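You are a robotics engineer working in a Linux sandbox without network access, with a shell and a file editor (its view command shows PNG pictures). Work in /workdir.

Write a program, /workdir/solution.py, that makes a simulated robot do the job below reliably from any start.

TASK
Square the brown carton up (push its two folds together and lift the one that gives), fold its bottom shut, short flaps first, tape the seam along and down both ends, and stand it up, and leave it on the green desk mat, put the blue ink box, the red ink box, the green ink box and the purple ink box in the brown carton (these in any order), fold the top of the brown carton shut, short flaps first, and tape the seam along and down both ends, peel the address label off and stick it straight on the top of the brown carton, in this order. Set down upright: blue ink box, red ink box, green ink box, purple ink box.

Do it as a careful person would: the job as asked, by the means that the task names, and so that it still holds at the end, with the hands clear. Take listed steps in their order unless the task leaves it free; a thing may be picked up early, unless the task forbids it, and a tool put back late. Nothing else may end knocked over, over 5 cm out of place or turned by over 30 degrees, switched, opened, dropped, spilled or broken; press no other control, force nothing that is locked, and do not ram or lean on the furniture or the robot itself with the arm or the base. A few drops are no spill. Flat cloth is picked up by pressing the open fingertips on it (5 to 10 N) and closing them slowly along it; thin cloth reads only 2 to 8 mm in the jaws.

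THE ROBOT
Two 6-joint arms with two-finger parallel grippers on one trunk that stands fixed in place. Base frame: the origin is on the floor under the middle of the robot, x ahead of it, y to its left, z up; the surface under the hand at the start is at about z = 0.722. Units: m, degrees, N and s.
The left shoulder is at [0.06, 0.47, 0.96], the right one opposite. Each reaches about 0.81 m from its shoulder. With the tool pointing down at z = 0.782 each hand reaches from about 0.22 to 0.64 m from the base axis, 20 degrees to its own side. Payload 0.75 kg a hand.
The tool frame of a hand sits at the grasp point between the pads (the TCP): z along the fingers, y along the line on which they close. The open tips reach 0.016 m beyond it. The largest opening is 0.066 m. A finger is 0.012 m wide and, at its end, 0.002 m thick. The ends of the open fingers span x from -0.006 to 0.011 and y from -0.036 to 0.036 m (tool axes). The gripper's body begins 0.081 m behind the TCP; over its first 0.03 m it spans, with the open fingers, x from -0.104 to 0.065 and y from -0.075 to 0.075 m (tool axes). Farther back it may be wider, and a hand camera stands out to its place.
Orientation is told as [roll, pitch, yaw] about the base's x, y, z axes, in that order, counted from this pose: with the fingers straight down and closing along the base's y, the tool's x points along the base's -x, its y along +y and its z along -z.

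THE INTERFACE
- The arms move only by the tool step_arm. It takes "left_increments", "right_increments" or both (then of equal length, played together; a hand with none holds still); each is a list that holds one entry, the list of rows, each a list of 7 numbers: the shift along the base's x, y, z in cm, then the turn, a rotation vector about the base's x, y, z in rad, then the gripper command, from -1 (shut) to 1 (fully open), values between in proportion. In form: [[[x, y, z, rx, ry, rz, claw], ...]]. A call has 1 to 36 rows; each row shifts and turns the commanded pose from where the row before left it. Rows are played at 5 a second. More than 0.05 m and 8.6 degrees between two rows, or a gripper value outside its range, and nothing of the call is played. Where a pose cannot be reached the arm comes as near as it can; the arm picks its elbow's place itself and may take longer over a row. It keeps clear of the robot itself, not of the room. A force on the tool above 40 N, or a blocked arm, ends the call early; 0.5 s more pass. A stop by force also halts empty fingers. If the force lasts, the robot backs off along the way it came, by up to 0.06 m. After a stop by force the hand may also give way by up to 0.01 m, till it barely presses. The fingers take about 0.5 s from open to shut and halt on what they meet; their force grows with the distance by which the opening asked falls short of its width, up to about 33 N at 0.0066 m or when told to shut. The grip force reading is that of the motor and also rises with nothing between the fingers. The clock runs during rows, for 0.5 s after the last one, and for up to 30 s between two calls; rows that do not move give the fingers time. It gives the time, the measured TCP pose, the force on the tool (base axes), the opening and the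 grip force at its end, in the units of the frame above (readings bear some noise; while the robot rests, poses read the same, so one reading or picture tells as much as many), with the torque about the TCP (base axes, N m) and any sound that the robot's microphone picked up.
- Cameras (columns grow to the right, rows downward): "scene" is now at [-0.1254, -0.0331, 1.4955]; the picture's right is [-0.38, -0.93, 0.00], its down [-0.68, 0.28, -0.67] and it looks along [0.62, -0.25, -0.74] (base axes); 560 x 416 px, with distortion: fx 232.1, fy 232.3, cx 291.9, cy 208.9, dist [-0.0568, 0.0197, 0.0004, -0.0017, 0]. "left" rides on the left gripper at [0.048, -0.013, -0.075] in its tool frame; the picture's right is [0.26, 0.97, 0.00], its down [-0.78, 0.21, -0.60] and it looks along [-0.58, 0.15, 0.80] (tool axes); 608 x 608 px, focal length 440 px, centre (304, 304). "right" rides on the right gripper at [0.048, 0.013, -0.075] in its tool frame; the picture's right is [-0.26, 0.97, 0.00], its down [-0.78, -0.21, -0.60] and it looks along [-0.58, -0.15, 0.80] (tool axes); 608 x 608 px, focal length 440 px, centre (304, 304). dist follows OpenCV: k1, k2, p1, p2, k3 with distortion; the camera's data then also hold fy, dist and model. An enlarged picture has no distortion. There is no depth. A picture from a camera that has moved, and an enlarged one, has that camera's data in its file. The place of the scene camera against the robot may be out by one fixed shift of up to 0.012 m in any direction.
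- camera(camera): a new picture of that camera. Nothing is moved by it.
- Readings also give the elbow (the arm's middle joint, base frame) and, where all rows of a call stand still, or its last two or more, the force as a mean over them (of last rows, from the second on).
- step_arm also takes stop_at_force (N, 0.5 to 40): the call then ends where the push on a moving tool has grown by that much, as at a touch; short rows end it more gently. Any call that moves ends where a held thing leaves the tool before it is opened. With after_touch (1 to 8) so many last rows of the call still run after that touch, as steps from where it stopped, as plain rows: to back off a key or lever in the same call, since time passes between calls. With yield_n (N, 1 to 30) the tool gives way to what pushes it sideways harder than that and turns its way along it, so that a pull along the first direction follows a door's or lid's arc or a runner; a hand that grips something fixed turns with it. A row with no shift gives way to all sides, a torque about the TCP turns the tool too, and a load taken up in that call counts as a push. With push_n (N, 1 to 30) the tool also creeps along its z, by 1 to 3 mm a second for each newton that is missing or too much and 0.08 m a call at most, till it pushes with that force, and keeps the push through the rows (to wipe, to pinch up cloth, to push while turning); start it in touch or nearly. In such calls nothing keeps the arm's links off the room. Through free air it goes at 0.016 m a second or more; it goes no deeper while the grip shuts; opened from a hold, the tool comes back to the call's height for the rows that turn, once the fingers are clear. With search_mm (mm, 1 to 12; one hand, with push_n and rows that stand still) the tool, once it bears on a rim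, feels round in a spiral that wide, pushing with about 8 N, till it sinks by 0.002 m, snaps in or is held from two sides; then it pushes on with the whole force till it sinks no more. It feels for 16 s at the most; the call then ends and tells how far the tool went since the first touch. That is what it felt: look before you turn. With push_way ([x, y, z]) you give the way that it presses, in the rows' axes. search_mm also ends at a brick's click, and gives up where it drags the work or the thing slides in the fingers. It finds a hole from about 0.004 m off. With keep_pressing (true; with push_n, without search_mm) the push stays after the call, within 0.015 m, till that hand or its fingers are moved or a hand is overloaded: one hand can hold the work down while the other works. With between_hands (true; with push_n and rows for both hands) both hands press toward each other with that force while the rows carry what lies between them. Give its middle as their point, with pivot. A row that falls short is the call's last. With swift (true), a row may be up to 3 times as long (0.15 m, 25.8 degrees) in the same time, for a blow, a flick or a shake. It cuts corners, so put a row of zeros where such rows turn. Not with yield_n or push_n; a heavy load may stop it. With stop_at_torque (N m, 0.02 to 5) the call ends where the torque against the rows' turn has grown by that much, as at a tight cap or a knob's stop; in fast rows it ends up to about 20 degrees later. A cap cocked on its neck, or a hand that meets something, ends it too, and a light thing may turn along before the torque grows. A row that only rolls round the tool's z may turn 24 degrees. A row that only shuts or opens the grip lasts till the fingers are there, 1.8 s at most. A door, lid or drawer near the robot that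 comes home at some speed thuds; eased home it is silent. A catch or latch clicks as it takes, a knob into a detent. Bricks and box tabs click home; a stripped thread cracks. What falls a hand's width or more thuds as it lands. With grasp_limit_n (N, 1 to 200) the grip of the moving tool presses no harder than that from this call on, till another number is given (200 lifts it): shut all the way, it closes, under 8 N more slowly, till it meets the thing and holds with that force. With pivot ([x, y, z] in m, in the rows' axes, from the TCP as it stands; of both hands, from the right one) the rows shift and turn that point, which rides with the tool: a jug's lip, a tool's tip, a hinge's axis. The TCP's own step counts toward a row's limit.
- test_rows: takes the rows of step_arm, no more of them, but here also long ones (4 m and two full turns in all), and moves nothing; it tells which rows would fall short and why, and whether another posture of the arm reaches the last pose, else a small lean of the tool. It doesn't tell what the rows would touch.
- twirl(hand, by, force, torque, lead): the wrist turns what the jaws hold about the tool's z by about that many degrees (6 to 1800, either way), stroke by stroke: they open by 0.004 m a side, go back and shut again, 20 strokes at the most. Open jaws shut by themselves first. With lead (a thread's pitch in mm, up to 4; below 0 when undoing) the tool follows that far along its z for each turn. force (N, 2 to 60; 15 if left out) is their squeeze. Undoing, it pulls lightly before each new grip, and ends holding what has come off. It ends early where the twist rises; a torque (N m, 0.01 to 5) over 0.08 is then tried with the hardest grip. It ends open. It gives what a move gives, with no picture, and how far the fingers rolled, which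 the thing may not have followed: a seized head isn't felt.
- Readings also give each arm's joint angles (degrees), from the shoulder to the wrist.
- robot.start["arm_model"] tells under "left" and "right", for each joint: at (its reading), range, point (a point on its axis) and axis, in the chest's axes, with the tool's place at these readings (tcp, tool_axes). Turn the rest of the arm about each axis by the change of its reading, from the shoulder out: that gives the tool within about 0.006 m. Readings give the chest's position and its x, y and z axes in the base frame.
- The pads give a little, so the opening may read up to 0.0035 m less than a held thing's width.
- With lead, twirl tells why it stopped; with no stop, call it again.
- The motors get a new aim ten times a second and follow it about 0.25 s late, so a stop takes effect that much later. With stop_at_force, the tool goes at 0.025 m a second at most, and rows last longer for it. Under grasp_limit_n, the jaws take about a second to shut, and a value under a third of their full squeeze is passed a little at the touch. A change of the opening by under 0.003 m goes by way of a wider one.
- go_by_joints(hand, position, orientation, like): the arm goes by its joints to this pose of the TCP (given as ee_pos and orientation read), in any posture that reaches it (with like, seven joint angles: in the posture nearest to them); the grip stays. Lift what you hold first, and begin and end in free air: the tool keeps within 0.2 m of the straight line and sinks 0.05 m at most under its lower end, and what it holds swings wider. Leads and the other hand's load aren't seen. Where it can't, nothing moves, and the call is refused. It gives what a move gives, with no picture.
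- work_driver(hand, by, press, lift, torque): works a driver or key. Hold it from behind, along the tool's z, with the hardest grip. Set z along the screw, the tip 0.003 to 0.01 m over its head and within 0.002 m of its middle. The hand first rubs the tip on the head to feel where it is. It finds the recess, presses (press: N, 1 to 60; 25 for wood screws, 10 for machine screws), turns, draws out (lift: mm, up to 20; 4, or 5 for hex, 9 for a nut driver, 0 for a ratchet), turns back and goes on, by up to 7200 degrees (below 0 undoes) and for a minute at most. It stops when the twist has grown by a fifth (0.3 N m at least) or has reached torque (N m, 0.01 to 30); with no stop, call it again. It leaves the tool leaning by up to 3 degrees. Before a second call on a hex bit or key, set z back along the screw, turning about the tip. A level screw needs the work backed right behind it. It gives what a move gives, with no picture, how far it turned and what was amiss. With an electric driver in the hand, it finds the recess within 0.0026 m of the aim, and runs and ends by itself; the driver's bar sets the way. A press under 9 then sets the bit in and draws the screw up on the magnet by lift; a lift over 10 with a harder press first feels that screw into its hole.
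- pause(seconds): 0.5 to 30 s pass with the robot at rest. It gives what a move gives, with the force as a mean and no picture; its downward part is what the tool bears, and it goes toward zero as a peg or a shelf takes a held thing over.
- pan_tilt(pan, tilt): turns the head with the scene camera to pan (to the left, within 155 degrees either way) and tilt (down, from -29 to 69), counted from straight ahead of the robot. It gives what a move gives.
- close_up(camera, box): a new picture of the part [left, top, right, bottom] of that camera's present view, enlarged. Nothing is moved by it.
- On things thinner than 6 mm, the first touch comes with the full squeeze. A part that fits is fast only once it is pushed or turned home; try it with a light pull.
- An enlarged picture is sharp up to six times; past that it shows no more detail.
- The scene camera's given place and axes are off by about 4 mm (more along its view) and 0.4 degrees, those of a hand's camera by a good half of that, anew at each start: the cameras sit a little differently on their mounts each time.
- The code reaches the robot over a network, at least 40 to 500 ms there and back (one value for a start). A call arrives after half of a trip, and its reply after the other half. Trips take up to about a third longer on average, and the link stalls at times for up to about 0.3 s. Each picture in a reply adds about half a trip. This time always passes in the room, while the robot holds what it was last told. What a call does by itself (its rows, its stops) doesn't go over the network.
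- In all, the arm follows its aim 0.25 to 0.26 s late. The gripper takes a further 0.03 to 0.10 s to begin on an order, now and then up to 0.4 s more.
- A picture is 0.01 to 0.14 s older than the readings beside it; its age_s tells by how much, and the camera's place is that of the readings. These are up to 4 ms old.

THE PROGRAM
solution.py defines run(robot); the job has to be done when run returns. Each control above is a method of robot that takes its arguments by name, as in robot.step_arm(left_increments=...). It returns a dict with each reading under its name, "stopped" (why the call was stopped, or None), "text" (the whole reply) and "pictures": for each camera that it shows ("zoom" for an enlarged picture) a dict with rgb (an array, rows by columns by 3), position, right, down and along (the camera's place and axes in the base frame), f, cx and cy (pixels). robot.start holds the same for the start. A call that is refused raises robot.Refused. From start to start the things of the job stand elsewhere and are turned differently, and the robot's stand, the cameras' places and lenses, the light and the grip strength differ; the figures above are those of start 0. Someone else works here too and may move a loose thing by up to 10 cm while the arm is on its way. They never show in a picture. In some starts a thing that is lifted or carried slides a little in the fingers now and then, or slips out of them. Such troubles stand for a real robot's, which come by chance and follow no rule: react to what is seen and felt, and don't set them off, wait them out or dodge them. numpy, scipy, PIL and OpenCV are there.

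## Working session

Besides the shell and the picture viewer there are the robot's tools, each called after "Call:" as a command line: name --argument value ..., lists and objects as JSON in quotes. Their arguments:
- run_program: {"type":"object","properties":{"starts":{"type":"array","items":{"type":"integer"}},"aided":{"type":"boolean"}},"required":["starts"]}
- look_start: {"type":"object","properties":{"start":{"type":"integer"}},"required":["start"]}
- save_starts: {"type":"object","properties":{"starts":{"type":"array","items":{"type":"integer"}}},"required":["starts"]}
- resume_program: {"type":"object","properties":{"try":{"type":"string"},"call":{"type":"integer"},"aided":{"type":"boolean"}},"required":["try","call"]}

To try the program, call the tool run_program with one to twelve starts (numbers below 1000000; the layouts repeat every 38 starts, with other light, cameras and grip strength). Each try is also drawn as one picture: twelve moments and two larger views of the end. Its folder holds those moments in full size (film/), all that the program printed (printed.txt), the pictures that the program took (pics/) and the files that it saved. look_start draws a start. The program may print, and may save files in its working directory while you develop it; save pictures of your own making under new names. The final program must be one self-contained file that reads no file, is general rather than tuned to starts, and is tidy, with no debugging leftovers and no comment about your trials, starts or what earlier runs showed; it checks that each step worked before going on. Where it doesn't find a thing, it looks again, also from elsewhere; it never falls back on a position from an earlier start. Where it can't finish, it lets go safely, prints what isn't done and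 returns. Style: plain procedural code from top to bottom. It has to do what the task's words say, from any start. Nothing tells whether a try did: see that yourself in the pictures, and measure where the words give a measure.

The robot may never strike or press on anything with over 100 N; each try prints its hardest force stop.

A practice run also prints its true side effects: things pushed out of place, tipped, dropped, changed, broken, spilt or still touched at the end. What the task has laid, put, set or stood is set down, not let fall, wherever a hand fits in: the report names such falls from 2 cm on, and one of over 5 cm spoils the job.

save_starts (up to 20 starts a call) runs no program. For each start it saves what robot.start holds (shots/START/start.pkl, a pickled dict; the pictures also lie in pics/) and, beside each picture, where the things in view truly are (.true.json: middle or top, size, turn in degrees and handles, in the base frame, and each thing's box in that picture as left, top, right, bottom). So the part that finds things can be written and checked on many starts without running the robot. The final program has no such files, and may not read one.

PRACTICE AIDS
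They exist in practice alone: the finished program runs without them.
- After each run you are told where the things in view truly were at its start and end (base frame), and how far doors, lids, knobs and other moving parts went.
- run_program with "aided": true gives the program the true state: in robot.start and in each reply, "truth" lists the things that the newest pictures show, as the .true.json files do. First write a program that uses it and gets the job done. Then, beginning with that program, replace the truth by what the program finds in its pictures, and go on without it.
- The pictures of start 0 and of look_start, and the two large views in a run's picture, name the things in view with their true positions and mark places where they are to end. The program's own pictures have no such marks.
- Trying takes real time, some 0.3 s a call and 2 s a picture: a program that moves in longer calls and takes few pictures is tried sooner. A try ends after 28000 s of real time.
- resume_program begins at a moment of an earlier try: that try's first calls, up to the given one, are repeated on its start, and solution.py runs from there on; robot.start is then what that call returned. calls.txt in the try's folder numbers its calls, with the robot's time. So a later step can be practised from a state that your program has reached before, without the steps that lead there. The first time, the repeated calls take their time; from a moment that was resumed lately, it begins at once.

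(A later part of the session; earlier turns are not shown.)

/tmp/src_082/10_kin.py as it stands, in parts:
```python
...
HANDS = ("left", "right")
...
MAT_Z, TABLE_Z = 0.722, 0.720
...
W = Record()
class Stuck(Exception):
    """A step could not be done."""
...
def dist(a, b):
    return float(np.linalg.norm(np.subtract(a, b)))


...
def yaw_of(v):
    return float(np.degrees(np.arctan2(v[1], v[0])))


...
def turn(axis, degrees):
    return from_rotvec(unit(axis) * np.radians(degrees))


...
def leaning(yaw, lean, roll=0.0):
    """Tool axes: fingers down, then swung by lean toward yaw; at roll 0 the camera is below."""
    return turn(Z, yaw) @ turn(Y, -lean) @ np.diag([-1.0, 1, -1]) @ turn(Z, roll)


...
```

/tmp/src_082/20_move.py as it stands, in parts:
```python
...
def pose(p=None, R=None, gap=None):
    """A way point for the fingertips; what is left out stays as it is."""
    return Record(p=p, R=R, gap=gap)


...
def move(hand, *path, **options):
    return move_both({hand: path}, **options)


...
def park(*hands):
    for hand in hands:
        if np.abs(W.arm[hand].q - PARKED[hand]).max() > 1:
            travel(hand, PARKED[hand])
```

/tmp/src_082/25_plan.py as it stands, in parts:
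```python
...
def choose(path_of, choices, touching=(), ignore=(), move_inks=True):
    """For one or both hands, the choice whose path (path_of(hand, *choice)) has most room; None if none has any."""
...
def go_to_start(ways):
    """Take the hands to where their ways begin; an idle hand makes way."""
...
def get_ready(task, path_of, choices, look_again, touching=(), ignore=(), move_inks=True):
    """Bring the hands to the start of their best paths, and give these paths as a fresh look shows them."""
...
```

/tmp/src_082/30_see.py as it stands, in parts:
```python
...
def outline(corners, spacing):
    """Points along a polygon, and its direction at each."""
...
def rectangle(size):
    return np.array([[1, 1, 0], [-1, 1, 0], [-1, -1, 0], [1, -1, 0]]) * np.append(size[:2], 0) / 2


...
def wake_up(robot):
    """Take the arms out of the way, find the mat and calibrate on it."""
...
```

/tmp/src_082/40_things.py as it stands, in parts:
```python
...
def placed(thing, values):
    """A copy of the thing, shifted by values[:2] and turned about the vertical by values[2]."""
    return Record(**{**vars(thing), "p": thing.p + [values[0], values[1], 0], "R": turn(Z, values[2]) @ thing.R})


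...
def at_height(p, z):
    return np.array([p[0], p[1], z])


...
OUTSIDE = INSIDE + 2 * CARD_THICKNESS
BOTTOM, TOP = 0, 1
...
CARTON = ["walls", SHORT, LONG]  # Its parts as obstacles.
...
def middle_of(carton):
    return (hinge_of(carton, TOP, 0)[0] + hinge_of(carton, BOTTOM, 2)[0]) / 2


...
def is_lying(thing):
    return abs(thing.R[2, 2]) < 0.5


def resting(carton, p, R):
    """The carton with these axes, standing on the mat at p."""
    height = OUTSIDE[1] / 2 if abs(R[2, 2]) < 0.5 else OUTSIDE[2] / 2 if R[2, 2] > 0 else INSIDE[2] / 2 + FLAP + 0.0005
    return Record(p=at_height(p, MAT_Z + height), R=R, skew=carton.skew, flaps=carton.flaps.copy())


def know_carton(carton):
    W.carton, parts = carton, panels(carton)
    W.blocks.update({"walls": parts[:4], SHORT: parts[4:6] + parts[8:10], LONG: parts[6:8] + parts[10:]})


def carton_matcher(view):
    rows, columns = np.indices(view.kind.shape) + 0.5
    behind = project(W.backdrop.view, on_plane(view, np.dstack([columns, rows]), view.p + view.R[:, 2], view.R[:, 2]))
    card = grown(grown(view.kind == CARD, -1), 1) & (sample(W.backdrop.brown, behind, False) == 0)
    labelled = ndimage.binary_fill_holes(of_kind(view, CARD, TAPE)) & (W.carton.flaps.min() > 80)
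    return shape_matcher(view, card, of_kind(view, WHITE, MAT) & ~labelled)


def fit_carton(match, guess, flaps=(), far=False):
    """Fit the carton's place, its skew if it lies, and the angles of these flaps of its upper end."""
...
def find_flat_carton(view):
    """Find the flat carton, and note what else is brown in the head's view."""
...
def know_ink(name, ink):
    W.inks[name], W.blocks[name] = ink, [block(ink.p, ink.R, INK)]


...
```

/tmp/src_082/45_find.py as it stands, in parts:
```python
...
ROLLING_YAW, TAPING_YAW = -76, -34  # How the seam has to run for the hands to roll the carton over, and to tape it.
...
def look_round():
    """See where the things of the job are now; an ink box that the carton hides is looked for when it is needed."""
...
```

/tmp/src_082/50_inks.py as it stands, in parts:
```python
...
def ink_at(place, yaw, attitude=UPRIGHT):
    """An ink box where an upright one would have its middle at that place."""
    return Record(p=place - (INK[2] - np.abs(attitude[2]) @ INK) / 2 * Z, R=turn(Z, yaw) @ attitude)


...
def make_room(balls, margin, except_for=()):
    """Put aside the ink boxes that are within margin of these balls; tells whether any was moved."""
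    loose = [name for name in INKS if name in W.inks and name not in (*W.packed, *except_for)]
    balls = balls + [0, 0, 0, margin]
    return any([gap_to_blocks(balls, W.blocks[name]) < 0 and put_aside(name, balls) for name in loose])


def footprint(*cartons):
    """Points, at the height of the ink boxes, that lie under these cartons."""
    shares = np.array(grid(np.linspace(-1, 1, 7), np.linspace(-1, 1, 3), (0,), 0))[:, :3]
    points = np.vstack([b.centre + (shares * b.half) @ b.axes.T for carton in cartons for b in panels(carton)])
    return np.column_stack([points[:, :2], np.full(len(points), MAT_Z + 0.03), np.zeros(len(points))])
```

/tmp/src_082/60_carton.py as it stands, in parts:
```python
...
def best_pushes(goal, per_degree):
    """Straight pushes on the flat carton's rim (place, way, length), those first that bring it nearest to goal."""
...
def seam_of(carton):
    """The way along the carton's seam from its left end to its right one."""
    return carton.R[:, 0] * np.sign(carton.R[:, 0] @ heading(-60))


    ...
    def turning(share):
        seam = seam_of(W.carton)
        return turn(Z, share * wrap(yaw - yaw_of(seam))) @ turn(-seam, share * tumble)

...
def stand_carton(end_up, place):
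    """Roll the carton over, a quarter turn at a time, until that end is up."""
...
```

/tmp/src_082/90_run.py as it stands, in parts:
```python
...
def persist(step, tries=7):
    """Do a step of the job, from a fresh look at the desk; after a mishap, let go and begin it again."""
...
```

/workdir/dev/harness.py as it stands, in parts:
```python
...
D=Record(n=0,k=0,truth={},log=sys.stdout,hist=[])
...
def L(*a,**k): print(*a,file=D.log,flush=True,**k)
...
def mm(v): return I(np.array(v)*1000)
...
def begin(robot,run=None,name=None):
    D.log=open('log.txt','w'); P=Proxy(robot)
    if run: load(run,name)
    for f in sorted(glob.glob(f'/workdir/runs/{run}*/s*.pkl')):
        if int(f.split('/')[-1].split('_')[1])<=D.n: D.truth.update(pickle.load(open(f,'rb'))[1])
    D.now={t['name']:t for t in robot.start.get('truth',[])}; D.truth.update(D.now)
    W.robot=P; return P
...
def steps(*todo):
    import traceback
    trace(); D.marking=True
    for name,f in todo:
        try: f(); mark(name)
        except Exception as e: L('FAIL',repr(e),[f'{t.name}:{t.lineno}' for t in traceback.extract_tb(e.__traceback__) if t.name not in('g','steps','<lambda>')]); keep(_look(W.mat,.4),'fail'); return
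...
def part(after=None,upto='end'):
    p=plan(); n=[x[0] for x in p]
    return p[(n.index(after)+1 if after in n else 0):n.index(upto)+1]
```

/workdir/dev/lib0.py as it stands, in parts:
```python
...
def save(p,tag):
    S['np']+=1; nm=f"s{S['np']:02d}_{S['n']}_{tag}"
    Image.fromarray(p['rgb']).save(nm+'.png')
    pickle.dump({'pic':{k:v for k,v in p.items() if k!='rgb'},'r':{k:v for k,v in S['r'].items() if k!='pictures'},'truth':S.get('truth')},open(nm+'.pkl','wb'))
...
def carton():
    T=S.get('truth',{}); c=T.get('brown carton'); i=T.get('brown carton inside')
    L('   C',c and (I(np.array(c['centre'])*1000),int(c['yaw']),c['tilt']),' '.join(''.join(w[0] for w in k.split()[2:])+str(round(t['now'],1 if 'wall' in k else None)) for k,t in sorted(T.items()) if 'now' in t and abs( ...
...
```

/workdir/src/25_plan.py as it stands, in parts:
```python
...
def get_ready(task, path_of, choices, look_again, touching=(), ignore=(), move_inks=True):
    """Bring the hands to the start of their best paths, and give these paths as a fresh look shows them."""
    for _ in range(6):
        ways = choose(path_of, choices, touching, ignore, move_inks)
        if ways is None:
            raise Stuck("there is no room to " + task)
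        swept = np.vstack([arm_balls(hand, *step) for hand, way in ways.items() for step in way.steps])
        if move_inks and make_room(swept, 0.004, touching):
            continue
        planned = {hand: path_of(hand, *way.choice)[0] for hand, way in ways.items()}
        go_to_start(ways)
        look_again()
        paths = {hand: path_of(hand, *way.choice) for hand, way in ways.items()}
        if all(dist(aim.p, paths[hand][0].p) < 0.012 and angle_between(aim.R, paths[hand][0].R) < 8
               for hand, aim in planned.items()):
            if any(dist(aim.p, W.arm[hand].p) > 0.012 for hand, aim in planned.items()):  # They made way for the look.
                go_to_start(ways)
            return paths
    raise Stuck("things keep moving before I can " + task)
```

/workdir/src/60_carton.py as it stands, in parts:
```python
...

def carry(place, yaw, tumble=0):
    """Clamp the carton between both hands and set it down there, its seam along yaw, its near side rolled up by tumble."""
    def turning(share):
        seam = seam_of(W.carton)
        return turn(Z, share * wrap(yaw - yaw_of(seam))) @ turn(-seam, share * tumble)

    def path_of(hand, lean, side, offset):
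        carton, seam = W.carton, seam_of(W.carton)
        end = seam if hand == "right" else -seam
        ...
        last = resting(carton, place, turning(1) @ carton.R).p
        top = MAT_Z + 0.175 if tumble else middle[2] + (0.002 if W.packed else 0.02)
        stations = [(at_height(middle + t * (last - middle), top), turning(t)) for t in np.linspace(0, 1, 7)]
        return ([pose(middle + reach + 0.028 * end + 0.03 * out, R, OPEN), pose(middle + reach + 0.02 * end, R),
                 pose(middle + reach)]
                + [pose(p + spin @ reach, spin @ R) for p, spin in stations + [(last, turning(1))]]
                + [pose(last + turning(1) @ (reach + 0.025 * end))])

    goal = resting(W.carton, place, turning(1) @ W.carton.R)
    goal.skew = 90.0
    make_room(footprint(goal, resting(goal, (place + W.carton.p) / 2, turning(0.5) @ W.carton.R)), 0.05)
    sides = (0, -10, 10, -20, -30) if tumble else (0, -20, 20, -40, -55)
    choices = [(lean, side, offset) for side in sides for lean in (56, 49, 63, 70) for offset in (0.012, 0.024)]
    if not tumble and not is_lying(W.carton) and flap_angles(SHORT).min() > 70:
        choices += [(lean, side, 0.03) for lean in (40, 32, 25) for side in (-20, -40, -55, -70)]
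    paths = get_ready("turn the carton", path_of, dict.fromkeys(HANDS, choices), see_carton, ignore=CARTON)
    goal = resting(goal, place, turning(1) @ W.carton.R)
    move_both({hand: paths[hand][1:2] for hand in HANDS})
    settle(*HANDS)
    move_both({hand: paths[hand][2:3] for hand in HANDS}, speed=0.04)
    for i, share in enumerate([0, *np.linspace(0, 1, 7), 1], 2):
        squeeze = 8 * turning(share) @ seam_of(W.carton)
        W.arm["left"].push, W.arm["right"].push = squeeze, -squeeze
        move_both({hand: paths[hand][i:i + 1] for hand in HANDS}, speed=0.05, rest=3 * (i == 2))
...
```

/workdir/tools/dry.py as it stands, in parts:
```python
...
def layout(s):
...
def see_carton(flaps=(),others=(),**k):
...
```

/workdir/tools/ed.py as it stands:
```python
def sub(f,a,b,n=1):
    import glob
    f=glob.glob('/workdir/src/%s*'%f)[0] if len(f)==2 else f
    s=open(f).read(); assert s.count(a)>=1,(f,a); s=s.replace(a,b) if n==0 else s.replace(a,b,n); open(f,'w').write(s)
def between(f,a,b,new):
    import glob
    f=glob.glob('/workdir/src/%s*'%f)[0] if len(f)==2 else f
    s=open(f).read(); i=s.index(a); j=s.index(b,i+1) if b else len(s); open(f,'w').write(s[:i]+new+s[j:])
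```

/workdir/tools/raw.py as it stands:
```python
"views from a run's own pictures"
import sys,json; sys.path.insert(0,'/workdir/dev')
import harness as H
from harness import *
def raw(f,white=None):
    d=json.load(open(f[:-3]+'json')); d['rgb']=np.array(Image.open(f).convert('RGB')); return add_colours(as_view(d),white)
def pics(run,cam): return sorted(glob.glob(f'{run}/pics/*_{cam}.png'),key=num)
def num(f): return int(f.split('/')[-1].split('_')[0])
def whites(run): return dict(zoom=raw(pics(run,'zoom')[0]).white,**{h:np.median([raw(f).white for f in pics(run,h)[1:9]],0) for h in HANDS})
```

View /workdir/pics/end082.png

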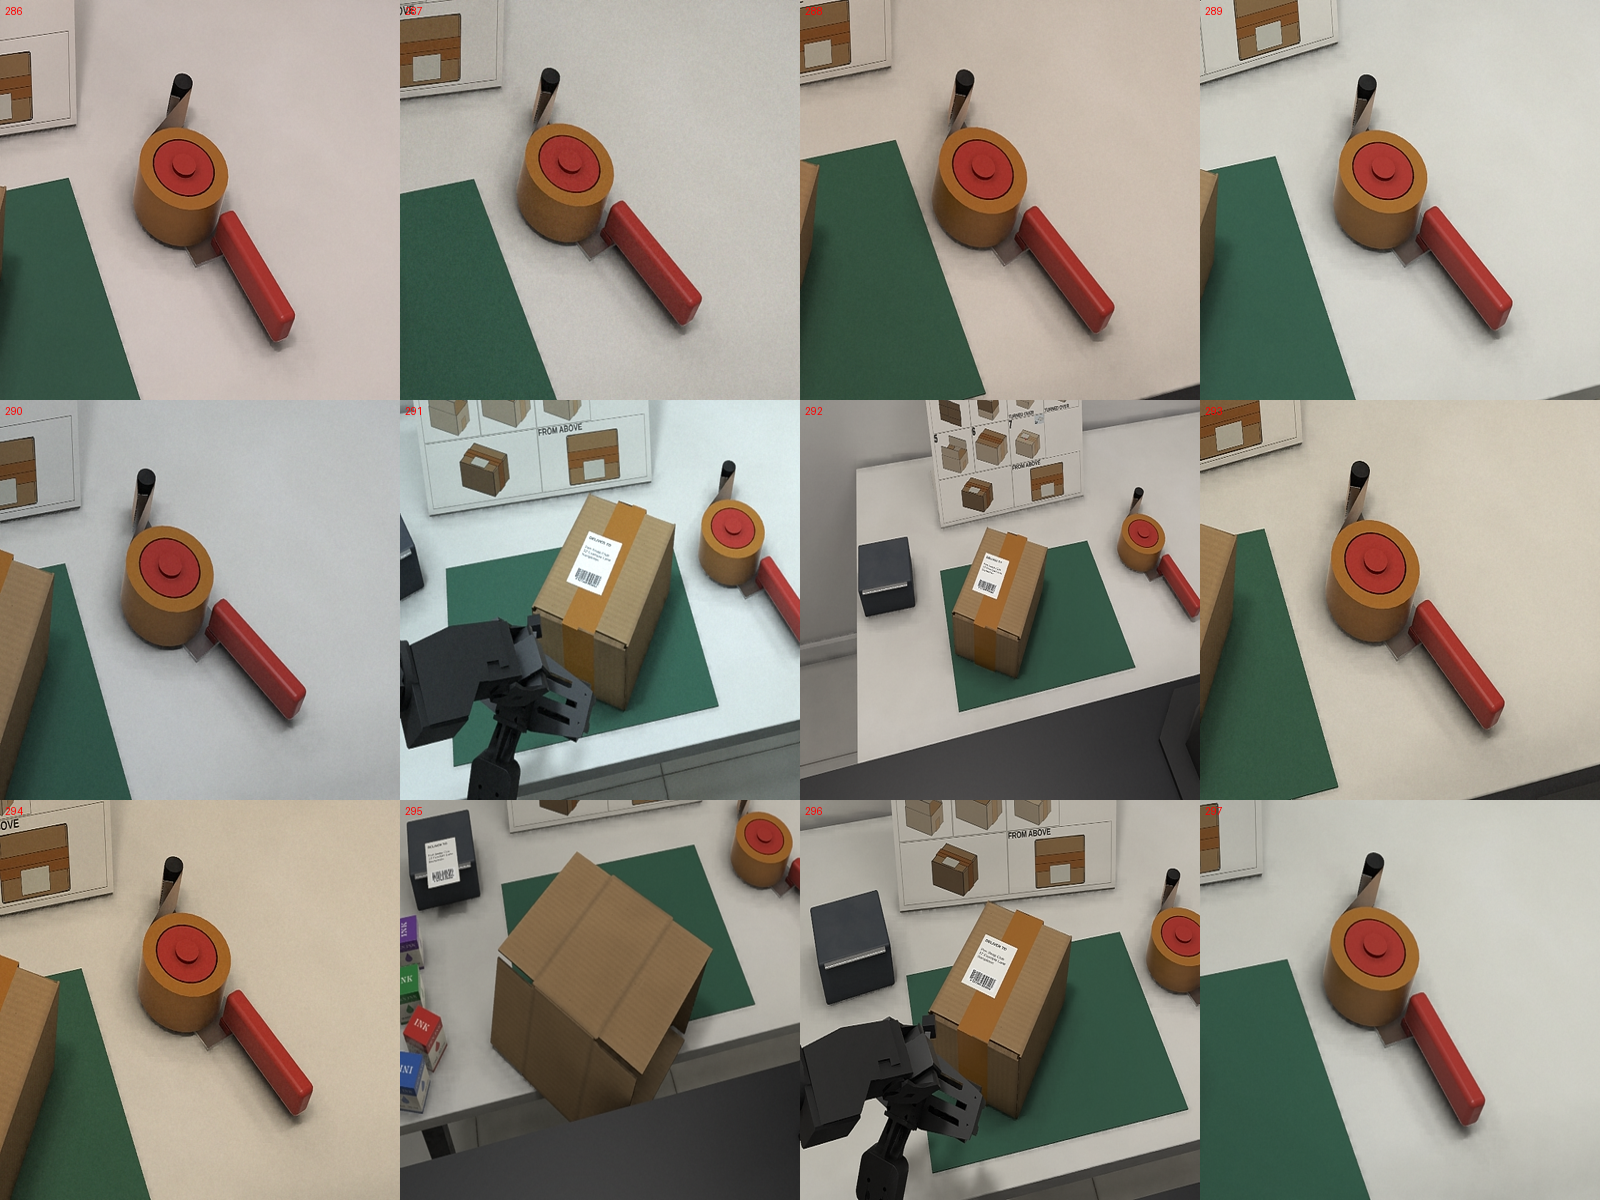

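View /workdir/runs/082_start295/film.png

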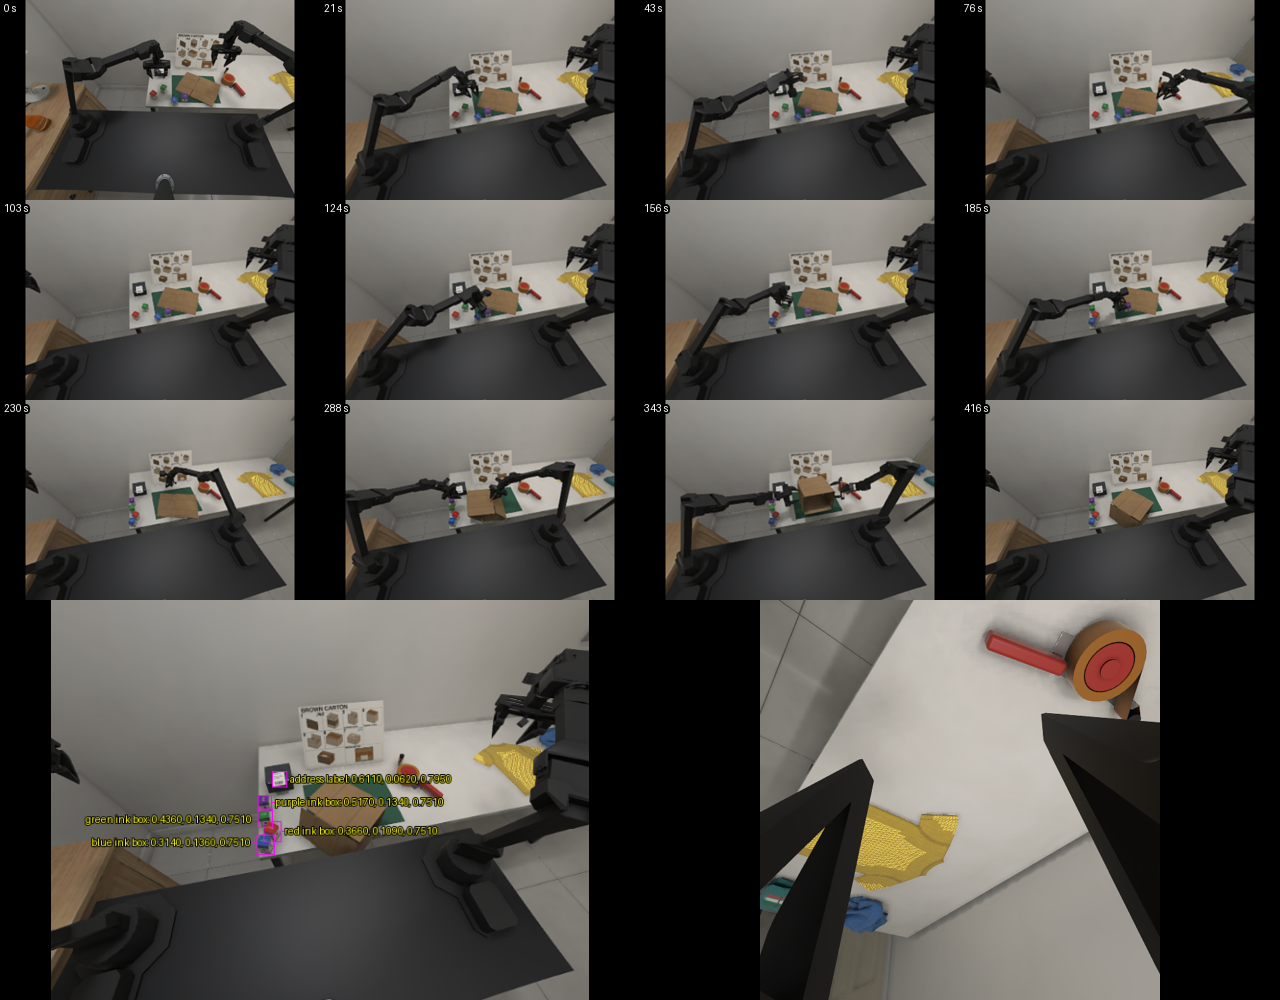

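```bash
cd /workdir; python3 - <<'E'
import glob
from PIL import Image, ImageDraw
num=lambda f:int(f.split('/')[-1].split('_')[0])
def sheet(fs,out,cols,w):
    M=Image.new('RGB',(cols*w,w*((len(fs)+cols-1)//cols)))
    for i,f in enumerate(fs):
        im=Image.open(f).convert('RGB').resize((w,w)); ImageDraw.Draw(im).text((5,5),f[14:17]+' '+str(num(f)),fill=(255,0,0)); M.paste(im,(w*(i%cols),w*(i//cols)))
    M.save(out)
Zs=lambda d:sorted(glob.glob(d+'/pics/*_zoom.png'),key=num)
ds=[d for d in sorted(glob.glob('runs/082_*')) if d[-3:] not in('291','292','295','296')]
sheet([Zs(d)[-2] for d in ds],'pics/end082.png',4,400)
sheet(Zs('runs/082_start295')[-40:-36],'pics/f295.png',4,400)
E
grep -n "^def fit_carton" -A32 src/40_things.py; sed -n 95,124p src/60_carton.py
```

```text
182:def fit_carton(match, guess, flaps=(), far=False):
183-    """Fit the carton's place, its skew if it lies, and the angles of these flaps of its upper end."""
184-    def carton_at(values):
185-        carton = placed(guess, values)
186-        carton.skew, carton.flaps = float(np.clip(values[3], 90 - play_in_skew, 90 + play_in_skew)), guess.flaps.copy()
187-        carton.flaps[upper_end(guess), list(flaps)] = np.clip(values[4:], -100, farthest)
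188-        return carton
189-
190-    def quality(values):
191-        return match([corners_of(b) for b in panels(carton_at(values))])
192-
193-    def cost(values):
194-        return quality(values).cost + 0.0002 * area * np.abs(values - first)[3:].sum()
195-
196-    play_in_skew = 1.7 if guess.flaps[BOTTOM, 0] > 70 else 88  # Folded flaps keep the walls square.
197-    farthest = [100 if side in SHORT else 90 if guess.flaps[upper_end(guess), side] > 80 else 58 for side in flaps]
198-    values = first = np.r_[0, 0, 0, guess.skew, guess.flaps[upper_end(guess), list(flaps)]]
199-    area, places = quality(first).area, np.arange(len(first))
200-    spread = np.r_[0.008, 0.008, 3, 0 if guess.skew == 2 else 10 if is_lying(guess) else 2, [8] * len(flaps)]
201-    if far:
202-        values = descend(cost, values, spread * np.where(places < 3, 5, 1), 12)
203-    for place in places[4:]:
204-        values = min([values] + [np.where(places == place, angle, values) for angle in range(-90, 100, 15)], key=cost)
205-    values = descend(cost, descend(cost, values, spread, 25), spread / 3, 20)
206-    return carton_at(values), quality(values)
207-
208-
209-def find_flat_carton(view):
210-    """Find the flat carton, and note what else is brown in the head's view."""
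211-    kinds, places = from_above(view, view.kind, W.mat + 0.008 * Z, 0.4, 0.004)
212-    score = 1.0 * (kinds == CARD) - 1.0 * np.isin(kinds, (WHITE, MAT))
213-    centre, yaw, share = best_rectangle(score, places, (0.34, 0.25), range(-180, 0, 3))
214-    if share < 0.5:
        move_both({"left": [pose(stop - 0.008 * along)],
                   "right": [pose(right_fold(2) + to_tool + trim * Z + 0.01 * along)]}, 0.03, rest=1)
        squeeze(2, 1)
        squeeze(2, 8)
        error = (where("right")[0] - to_tool - right_fold(2))[2] - higher
        if abs(error) < 0.0008:
            break
        trim -= 0.8 * error
    for skews, pushes, diagonal in (((2, 5, 12, 20, 28, 38), (13, 17, 18, 18, 16, 12), 0.333), ((55, 75), (7, 5), 0.305)):
        if not all(map(squeeze, skews, pushes)) or dist(where("left")[0], where("right")[0] - to_tool) > diagonal:
            for skew in range(skews[-1] - 18, 0, -17):  # It is still flat, so it is laid down again.
                squeeze(skew, 6)
            relax(*HANDS)
            move_both({hand: paths[hand][1::-1] for hand in HANDS}, 0.05)
            return
    squeeze(90, 4)
    to_tool = at_height(to_tool, high["right"] - 0.005)
    for skew in (90, 100, 110, 120, 130, 120, 105, 95):
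        right.push = -6 * sin(skew) ** 3 * Z - 2 * sin(skew) ** 4 * along
        move("right", pose(right_fold(skew) + to_tool), speed=0.05)
        debug("over", False)
        if skew == 90:
            relax("left")
            move("left", pose(stop - 0.03 * along + 0.03 * Z), pose(stop - 0.12 * along + 0.16 * Z))
        if skew == 130:
            wait(8)
    relax("right")
    move("right", pose(right_fold(85) + to_tool + 0.005 * Z), pose(right_fold(65) + to_tool + 0.04 * Z), speed=0.03)
```

View /workdir/pics/end082.png

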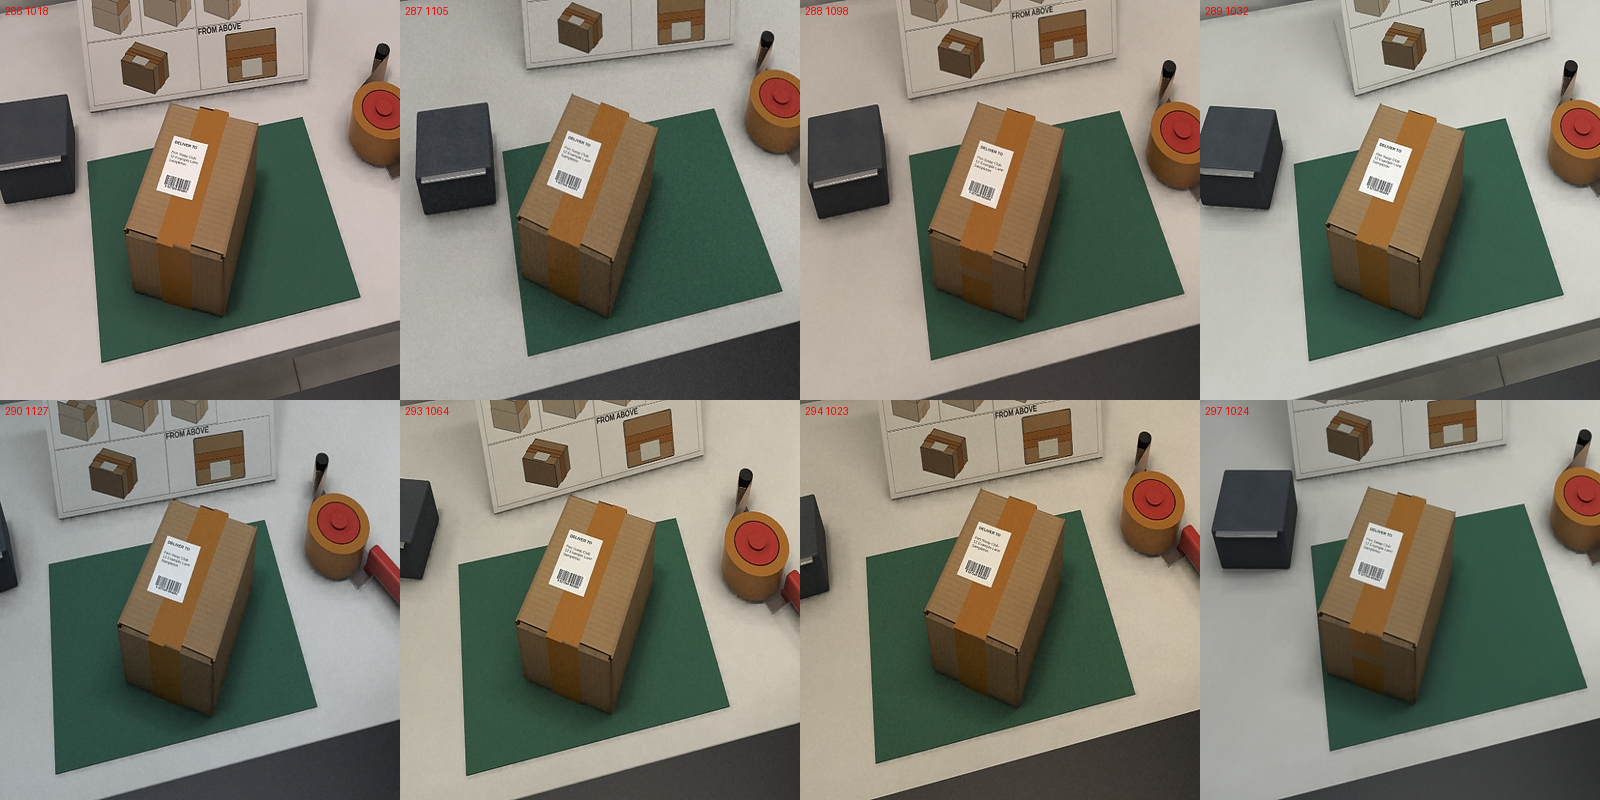

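View /workdir/pics/f295.png

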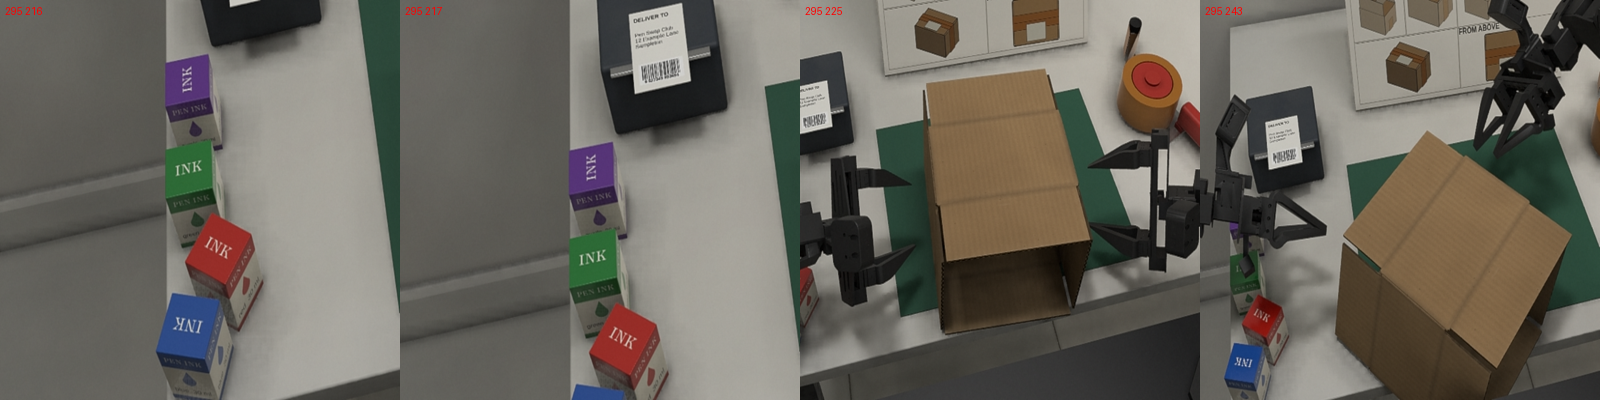

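```bash
cd /workdir; sed -n 1,62p src/60_carton.py; sed -n 112,162p src/40_things.py; cat > /tmp/q2.py <<'E'
import sys; sys.path.insert(0,'/workdir/tools')
from raw import *
import dry
os.chdir('/workdir'); D.log=sys.stdout
dry.layout(29)
r='runs/082_start295'; w=whites(r)
Zs=pics(r,'zoom'); H.find_flat_carton(raw(Zs[1],w['zoom']))
c=resting(Record(skew=85.,flaps=np.zeros((2,4))),np.array([.42,-.16,0]),turn(Z,-92)@turn(X,-90))
c,q=fit_carton(carton_matcher(raw(r+'/pics/225_zoom.png',w['zoom'])),c,(),True); print(mm(c.p),yaw_of(c.R[:,0]),c.skew,q)
c=resting(c,np.array([.37,-.13,0]),turn(Z,-135)@turn(X,-90))
c,q=fit_carton(carton_matcher(raw(Zs[-6],w['zoom'])),c,(),True); print(mm(c.p),yaw_of(c.R[:,0]),c.skew,q,W.desk_front)
E
python3 /tmp/q2.py; grep -h "FAIL\|TROUBLE" runs/07[012]_*/log.txt | grep -i "carton" | cut -c1-200
```

```text
# ---------------------------------------------------------------- squaring and turning the carton

def best_pushes(goal, per_degree):
    """Straight pushes on the flat carton's rim (place, way, length), those first that bring it nearest to goal."""
    def room_at(centre, spin):
        return gap_to_blocks(np.column_stack([centre + rim @ turn(Z, spin).T, np.zeros(len(rim))]), fixed)

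    def off_at(centre, spin, room):
        return np.hypot(dist(centre, aim), per_degree * wrap(yaw + spin - yaw_of(goal.R[:, 0]))) + 0.7 * max(0.05 - room, 0)

    middle, aim = (at_height(c.p + 0.07 * c.R[:, 0], 0.74) for c in (W.carton, goal))
    yaw = yaw_of(W.carton.R[:, 0])
    rim, along = (points @ turn(Z, yaw).T for points in outline(rectangle([0.345, 0.25]), 0.03))
    fixed, pushes = obstacles("desk", *CARTON), []
    room_now = room_at(middle, 0)
    for point, way, slant in [(*place, slant) for place in zip(rim, along) for slant in (-30, -15, 0, 15, 30)]:
        way, centre, spin = turn(Z, 90 + slant) @ way, middle, 0.0
        for length in np.arange(0.015, 0.1, 0.015):
            lever = turn(Z, spin) @ point
            turned = 0.015 * np.cross(lever, way)[2] / (0.13 ** 2 + lever @ lever)
            centre, spin = centre + 0.015 * way - turned * np.cross(Z, lever), spin + np.degrees(turned)
            room = room_at(centre, spin)
            if abs(slant - spin) > 35 or room < min(0.02, room_now):
                break
            pushes.append((off_at(centre, spin, room), at_height(middle + point, MAT_Z), way, length))
    return [push[1:] for push in sorted(pushes, key=lambda push: push[0]) if push[0] < off_at(middle, 0, room_now) - 0.006]


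def push_flat_carton(goal, per_degree, snags):
    """Slide the flat carton toward that place with a fingertip, but not from where it has snagged; False if no hand can."""
    def path_of(hand, point, way, length, lean, swing):
        R = leaning(yaw_of(way) + swing, lean)
        point = point + 0.014 * min(R[:, 2] @ way, 0) * way  # A finger that trails meets the rim above its tip.
        start = point - 0.018 * way
        return [pose(start + 0.07 * Z, R, 0.0), pose(start - 0.004 * Z), pose(point + (length - 0.005) * way)]

    stances = ((0, 0), (0, 180), (20, 0), (25, 70), (25, -70), (38, 90), (38, -90), (12, 180), (22, 180))
    pushes = [push for push in best_pushes(goal, per_degree) if all(dist(push[0], snag) > 0.04 for snag in snags)
              and push[0][0] > W.desk_front + 0.03 and min(dist(push[0][:2], p[:2]) for p in SHOULDER.values()) < 0.62]
    choices = [(*push, *stance) for push in pushes[:150] for stance in stances]
    options = [choose(path_of, {hand: choices}, ["desk", *CARTON], move_inks=False) for hand in HANDS]
    if not any(options):
        return False
    ways = max(filter(None, options), key=lambda ways: max(way.score for way in ways.values()))
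    (hand, way), = ways.items()
    start, end = (at_height(aim.p, MAT_Z + 0.003) for aim in path_of(hand, *way.choice)[1:])
    before = W.carton
    go_to_start(ways)
    see_carton()
    if dist(W.carton.p, before.p) < 0.008 and move(hand, pose(start + 0.009 * Z)):
        high = feel_ground(hand)[hand]
        if not move(hand, pose(start + (high + MAT_Z - ground_at(start, -0.006)) * Z), pose(end + high * Z), speed=0.05):
            snags.append(way.choice[0])
        shift(hand, 0.07 * Z - 0.015 * way.choice[1])
        see_carton()
    return True


def right_fold(skew):
    along = W.carton.R[:, 0]
    return at_height(W.carton.p, MAT_Z + 0.002) + 0.102 * along + 0.14 * (cos(skew) * along + sin(skew) * Z)


# ---------------------------------------------------------------- the carton

# Its axes: x along the seam, y toward the wall that lies lowest at first, z from its bottom to its top.
# Sides are numbered from +x on round z, so the even ones bear the short flaps.
INSIDE = np.array([0.20, 0.14, 0.111])
CARD_THICKNESS, FLAP = 0.0037, 0.0695
OUTSIDE = INSIDE + 2 * CARD_THICKNESS
BOTTOM, TOP = 0, 1
SHORT, LONG = (0, 2), (1, 3)
CARTON = ["walls", SHORT, LONG]  # Its parts as obstacles.


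def hinge_of(carton, end, side):
    """The middle of a flap's hinge, the way out of its wall and the way that the unbent flap points."""
    slant = 0.14 * heading(-carton.skew)
    middle = 0.07 * Y + [0.1 * X + slant / 2, 0 * X, -0.1 * X + slant / 2, slant][side]
    out = heading(90 * side + (90 - carton.skew) * (side in SHORT))
    up = Z if end == TOP else -Z
    height = INSIDE[2] / 2 - CARD_THICKNESS * (side in SHORT)
    return carton.p + carton.R @ (middle + height * up), carton.R @ out, carton.R @ up


def panels(carton):
    """The four walls and the eight flaps, as blocks."""
    walls, flaps = [], []
    for side in range(4):
        hinge, out, up = hinge_of(carton, TOP, side)
        along, height = np.cross(up, out), (hinge - carton.p) @ up
        middle, length = hinge - height * up, INSIDE[1 - side % 2]
        walls.append(block(middle + CARD_THICKNESS / 2 * out, np.column_stack([along, up, out]),
                           [length + CARD_THICKNESS, 2 * height + CARD_THICKNESS, CARD_THICKNESS]))
        for way, angle in zip((-up, up), carton.flaps[:, side]):
            points, faces = cos(angle) * way - sin(angle) * out, cos(angle) * out + sin(angle) * way
            flaps.append(block(middle + height * way + FLAP / 2 * points + CARD_THICKNESS / 2 * faces,
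                               np.column_stack([along, points, faces]), [length - 0.005, FLAP, CARD_THICKNESS]))
    return walls + flaps


def middle_of(carton):
    return (hinge_of(carton, TOP, 0)[0] + hinge_of(carton, BOTTOM, 2)[0]) / 2


def upper_end(carton):
    return TOP if carton.R[2, 2] > 0 else BOTTOM


def is_lying(thing):
    return abs(thing.R[2, 2]) < 0.5


411 -207 796 -94.34561772999665 89.85480930583198 namespace(cost=-6773.1027241469155, area=8382, seen=0.96372133, wrong=0.0073836623, missed=0.00531517)
319 -160 796 -137.54735087112726 90.25191299428141 namespace(cost=-6594.13437067695, area=9151, seen=0.85903734, wrong=0.020117227, missed=0.123372145) 0.27999999999999997
TROUBLE 921 Stuck('there is no room to turn the carton') ['tape_top:41', 'shut_top:28', 'keep_at_spot:36', 'carry:182', 'get_ready:84']
TROUBLE 924 Stuck('there is no room to turn the carton') ['tape_top:41', 'shut_top:28', 'keep_at_spot:36', 'carry:182', 'get_ready:84']
TROUBLE 927 Stuck('there is no room to turn the carton') ['tape_top:41', 'shut_top:28', 'keep_at_spot:36', 'carry:182', 'get_ready:84']
TROUBLE 930 Stuck('there is no room to turn the carton') ['tape_top:41', 'shut_top:28', 'keep_at_spot:36', 'carry:182', 'get_ready:84']
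FAIL Stuck('there is no room to turn the carton') ['persist:72', 'tape_top:41', 'shut_top:28', 'keep_at_spot:36', 'carry:182', 'get_ready:84']
TROUBLE 96 Stuck('a place is out of reach') ['square_up:141', '<genexpr>:141', 'push_flat_carton:49', 'feel_ground:168', 'move_both:109']
TROUBLE 109 Stuck('a place is out of reach') ['square_up:141', '<genexpr>:141', 'push_flat_carton:49', 'feel_ground:168', 'move_both:109']
TROUBLE 122 Stuck('a place is out of reach') ['square_up:141', '<genexpr>:141', 'push_flat_carton:49', 'feel_ground:168', 'move_both:109']
TROUBLE 135 Stuck('a place is out of reach') ['square_up:141', '<genexpr>:141', 'push_flat_carton:49', 'feel_ground:168', 'move_both:109']
FAIL Stuck('a place is out of reach') ['persist:72', 'square_up:141', '<genexpr>:141', 'push_flat_carton:49', 'feel_ground:168', 'move_both:109']
TROUBLE 275 Stuck("the carton's flaps spring back") ['shut_bottom:13', 'fold_long_flaps:137']
TROUBLE 830 Stuck("the carton's flaps spring back") ['shut_top:31', 'fold_flaps:102']
TROUBLE 1174 Stuck('there is no room to slide the carton') ['slide_onto_mat:92', 'get_ready:84']
TROUBLE 1177 Stuck('there is no room to slide the carton') ['slide_onto_mat:92', 'get_ready:84']
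TROUBLE 1180 Stuck('there is no room to slide the carton') ['slide_onto_mat:92', 'get_ready:84']
TROUBLE 1183 Stuck('there is no room to slide the carton') ['slide_onto_mat:92', 'get_ready:84']
FAIL Stuck('there is no room to slide the carton') ['persist:72', 'slide_onto_mat:92', 'get_ready:84']
TROUBLE 730 Stuck('the carton has slid away') ['spread_flaps:57', 'fold_flaps:101', 'see_flaps:92']
TROUBLE 544 Stuck('the carton has slid away') ['spread_flaps:57', 'fold_flaps:101', 'see_flaps:92']
TROUBLE 308 Stuck('the carton is not to be found') ['shut_bottom:8', 'fold_flaps:101', 'see_flaps:90', 'see_carton:65', 'search:29']
TROUBLE 404 Stuck('the carton is not to be found') ['shut_bottom:5', 'stand_carton:204', 'carry:195', 'see_carton:65', 'search:29']
TROUBLE 592 Stuck("the carton's flaps spring back") ['shut_bottom:8', 'fold_flaps:102']
TROUBLE 754 Stuck("the carton's flaps spring back") ['shut_bottom:8', 'fold_flaps:102']
FAIL Stuck("the carton's flaps spring back") ['persist:72', 'shut_bottom:8', 'fold_flaps:102']
TROUBLE 224 Stuck('something has slipped out of the fingers') ['square_up:144', 'see_carton:66', 'search:25', 'views_of:13', 'park:337', 'travel:306', 'follow:294', 'play:71']
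```

```bash
cd /workdir; python3 - <<'E'
import sys; sys.path.insert(0,'tools')
from ed import *
sub('60','''"""Straight pushes on the flat carton's rim''','''"""Straight pushes on the lying carton's rim''')
sub('60','''    middle, aim = (at_height(c.p + 0.07 * c.R[:, 0], 0.74) for c in (W.carton, goal))
    yaw = yaw_of(W.carton.R[:, 0])
    rim, along = (points @ turn(Z, yaw).T for points in outline(rectangle([0.345, 0.25]), 0.03))''',
'''    middle, aim = (at_height(middle_of(carton), 0.74) for carton in (W.carton, goal))
    yaw = yaw_of(W.carton.R[:, 0])
    width, drag_radius = (0.345, 0.13) if W.carton.skew <= 30 else (OUTSIDE[0], 0.1)
    rim, along = (points @ turn(Z, yaw).T for points in outline(rectangle([width, 0.25]), 0.03))''')
sub('60','(0.13 ** 2 + lever @ lever)','(drag_radius ** 2 + lever @ lever)')
sub('60','''def push_flat_carton(''','''def choose_either_hand(path_of, choices, touching):
    options = [choose(path_of, {hand: choices}, touching, move_inks=False) for hand in HANDS]
    return max(filter(None, options), key=lambda ways: max(way.score for way in ways.values()), default=None)


def push_flat_carton(''')
sub('60','''    options = [choose(path_of, {hand: choices}, ["desk", *CARTON], move_inks=False) for hand in HANDS]
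    if not any(options):
        return False
    ways = max(filter(None, options), key=lambda ways: max(way.score for way in ways.values()))
''','''    ways = choose_either_hand(path_of, choices, ["desk", *CARTON])
    if not ways:
        return False
''')
sub('60','''def carry(''','''def nudge_carton():
    """Push the open, lying carton by one of its ends toward where both hands can take it."""
    def path_of(hand, point, way, length, lean, swing):
        R, p = leaning(yaw_of(way) + swing, lean), at_height(point, middle[2])
        return [pose(p - 0.05 * way + 0.1 * Z, R, 0.0), pose(p - 0.04 * way), pose(p + (length - 0.005) * way)]

    middle = middle_of(W.carton)
    goal = resting(W.carton, W.spot, turn(Z, ROLLING_YAW - yaw_of(seam_of(W.carton))) @ W.carton.R)
    pushes = [push for push in best_pushes(goal, 0.0028) if abs((push[0] - middle) @ W.carton.R[:, 2]) < 0.1]
    stances = ((25, 0), (-25, 180), (35, 45), (35, -45), (15, 0), (-15, 180))
    ways = choose_either_hand(path_of, [(*push, *stance) for push in pushes[:100] for stance in stances], CARTON)
    if not ways:
        raise Stuck("the carton lies where no hand can move it")
    (hand, way), = ways.items()
    go_to_start(ways)
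    path = path_of(hand, *way.choice)
    if move(hand, *path, speed=0.05):
        move(hand, path[1], path[0])
    park(hand)
    by = np.r_[way.choice[2] * way.choice[1][:2], ROLLING_YAW - yaw_of(seam_of(W.carton))]
    see_carton(others=[placed(W.carton, by * [0.7, 0.7, share]) for share in (0.3, 0.7)])


def carry(''')
sub('60','''    goal = resting(W.carton, place, turning(1) @ W.carton.R)
    goal.skew = 90.0
    make_room(footprint(goal, resting(goal, (place + W.carton.p) / 2, turning(0.5) @ W.carton.R)), 0.05)
''','')
sub('60','''    paths = get_ready("turn the carton"''','''    for _ in range(6):
        if not is_lying(W.carton) or choose(path_of, dict.fromkeys(HANDS, choices), ignore=CARTON):
            break
        nudge_carton()
    goal = resting(W.carton, place, turning(1) @ W.carton.R)
    goal.skew = 90.0
    make_room(footprint(goal, resting(goal, (place + W.carton.p) / 2, turning(0.5) @ W.carton.R)), 0.05)
    paths = get_ready("turn the carton"''')
E
grep -n "^def placed" -A6 src/*.py | cut -c1-170; grep -n "^def leaning" -A5 src/*.py | cut -c1-170
cat > /tmp/p5.py <<'E'
import sys; sys.path.insert(0,'/workdir/tools')
from dry import *
import dry
D.log=sys.stdout
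def see(flaps=(),others=(),**k):
    f=sys._getframe(1)
    if f.f_code.co_name=='nudge_carton':
        c=W.carton; point,way,length=f.f_locals['way'].choice[:3]; m=centre=middle_of(c); point=at_height(point-centre,0); spin=0
        for _ in range(round(length/.015)):
            lever=turn(Z,spin)@point; t=.015*np.cross(lever,way)[2]/(.1**2+lever@lever); centre,spin=centre+.015*way-t*np.cross(Z,lever),spin+np.degrees(t)
        know_carton(resting(c,centre+turn(Z,spin)@(c.p-m),turn(Z,spin)@c.R)); L('nudged',mm(W.carton.p),round(yaw_of(W.carton.R[:,0])))
H.see_carton=see
for x,y,a in ((.32,-.16,-137.5),(.33,-.15,-20),(.3,-.16,-76),(.52,-.15,-120)):
    layout(29); print('----',x,y,a)
    for n,p,w in (('blue',(.314,.136),71),('red',(.366,.109),-126),('green',(.436,.134),-90),('purple',(.517,.134),0)): know_ink(n,ink_at(np.r_[p,.751],w))
    know_carton(resting(Record(skew=80.,flaps=np.zeros((2,4))),np.array([x,y,0]),turn(Z,a)@turn(X,-90)))
    try: H.stand_carton(BOTTOM,np.array([.425,-.12,MAT_Z]))
    except Stuck as e: print('STUCK',e)
E
timeout 150 python3 /tmp/p5.py | cut -c1-200
```

```text
src/40_things.py:99:def placed(thing, values):
src/40_things.py-100-    """A copy of the thing, shifted by values[:2] and turned about the vertical by values[2]."""
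src/40_things.py-101-    return Record(**{**vars(thing), "p": thing.p + [values[0], values[1], 0], "R": turn(Z, values[2]) @ thing.R})
src/40_things.py-102-
src/40_things.py-103-
src/40_things.py-104-def ground_at(p, radius=0.0):
src/40_things.py-105-    """The height of what a thing of that radius stands on."""
src/10_kin.py:79:def leaning(yaw, lean, roll=0.0):
src/10_kin.py-80-    """Tool axes: fingers down, then swung by lean toward yaw; at roll 0 the camera is below."""
src/10_kin.py-81-    return turn(Z, yaw) @ turn(Y, -lean) @ np.diag([-1.0, 1, -1]) @ turn(Z, roll)
src/10_kin.py-82-
src/10_kin.py-83-
src/10_kin.py-84-# ---------------------------------------------------------------- arm model
---- 0.32 -0.16 -137.5
0 choose carry None 1s
0 choose nudge_carton None 0s
0 choose nudge_carton r(266 -273 722,887 462 0,0.09,-15,180) r0.99 0s
nudged 361 -106 796 -119
4 choose carry l(56,0,0.012) r1.00 r(56,0,0.012) r1.00 0s
4 choose carry l(56,0,0.012) r1.00 r(56,0,0.012) r1.00 0s
20 choose carry l(63,0,0.024) r0.93 r(56,-10,0.012) r1.00 1s
20 choose carry l(63,0,0.024) r0.93 r(56,-10,0.012) r1.00 1s
---- 0.33 -0.15 -20
0 choose carry None 0s
0 choose nudge_carton l(271 -45 722,996 -87 0,0.075,-15,180) r1.00 0s
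0 choose nudge_carton r(260 -75 722,996 -87 0,0.09,-15,180) r1.00 0s
nudged 393 -177 796 -38
4 choose carry l(63,0,0.024) r1.00 r(49,0,0.024) r1.00 1s
4 choose carry l(63,0,0.024) r1.00 r(49,0,0.024) r1.00 1s
20 choose carry l(63,0,0.024) r0.93 r(56,-10,0.012) r1.00 1s
20 choose carry l(63,0,0.024) r0.93 r(56,-10,0.012) r1.00 1s
---- 0.3 -0.16 -76
0 choose carry None 1s
0 choose nudge_carton l(232 -83 722,695 -719 0,0.045,35,-45) r1.00 0s
0 choose nudge_carton r(232 -83 722,485 -875 0,0.09,-15,180) r1.00 0s
nudged 350 -233 796 -71
4 choose carry None 1s
4 choose nudge_carton l(246 -171 722,754 -656 0,0.015,35,-45) r1.00 0s
4 choose nudge_carton r(314 -368 722,191 982 0,0.09,-15,180) r1.00 0s
nudged 376 -147 796 -75
8 choose carry l(63,0,0.012) r1.00 r(56,-10,0.012) r1.00 1s
8 choose carry l(63,0,0.012) r1.00 r(56,-10,0.012) r1.00 1s
---- 0.52 -0.15 -120
0 choose carry None 0s
0 choose nudge_carton l(498 -32 722,-707 -707 0,0.045,35,45) r0.98 0s
0 choose nudge_carton r(530 -289 722,707 707 0,0.045,-15,180) r1.00 0s
nudged 509 -177 796 -110
4 choose carry l(49,-55,0.024) r1.00 r(56,0,0.012) r1.00 0s
4 choose carry l(49,-55,0.024) r1.00 r(56,0,0.012) r1.00 0s
20 choose carry l(63,0,0.024) r0.93 r(56,-10,0.012) r1.00 1s
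20 choose carry l(63,0,0.024) r0.93 r(56,-10,0.012) r1.00 1s
```

```bash
cd /workdir; cat > solution.py <<'E'
exec(open('/workdir/dev/harness.py').read())
def run(robot):
    P=begin(robot); D.tries=3
    def stand(): stand_carton(BOTTOM,np.array([min(W.spot[0], 0.44), max(W.spot[1], -0.12), MAT_Z]))
    def test():
        if dist(W.label.p[:2],(.611,.062))<.012: D.tags={'carry'}
        else:
            park(*HANDS); look_round()
            for x,a in ((.36,-125),(.38,-120),(.4,-115)) if W.mat[1]>-.12 else ((.36,-35),(.39,-40)):
                try: carry(np.array([max(x,W.desk_front+.09),-.15,MAT_Z]),a); break
                except Stuck as e: L(e)
            park(*HANDS); nudge_carton()
            with suppress(Stuck): nudge_carton()
        persist(stand,3)
    steps(('cal',lambda:wake_up(P)),('survey',survey),*part(None,'square'),('test',test))
E
for d in runs/07[12]_*; do echo $(grep "mark square" $d/log.txt | cut -d' ' -f7) $d $(grep -m1 "address label" $d/log.txt | cut -d' ' -f4,5); done | sort -n | head -9
```

```text
runs/071_start63 638 205
230.0 runs/071_start79 563 134
240.7 runs/071_start84 471 122
274.9 runs/072_start114 513 140
284.0 runs/071_start94 629 225
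294.4 runs/072_start131 543 134
294.8 runs/072_start130 659 153
299.1 runs/072_start120 577 171
306.3 runs/072_start123 502 107
```

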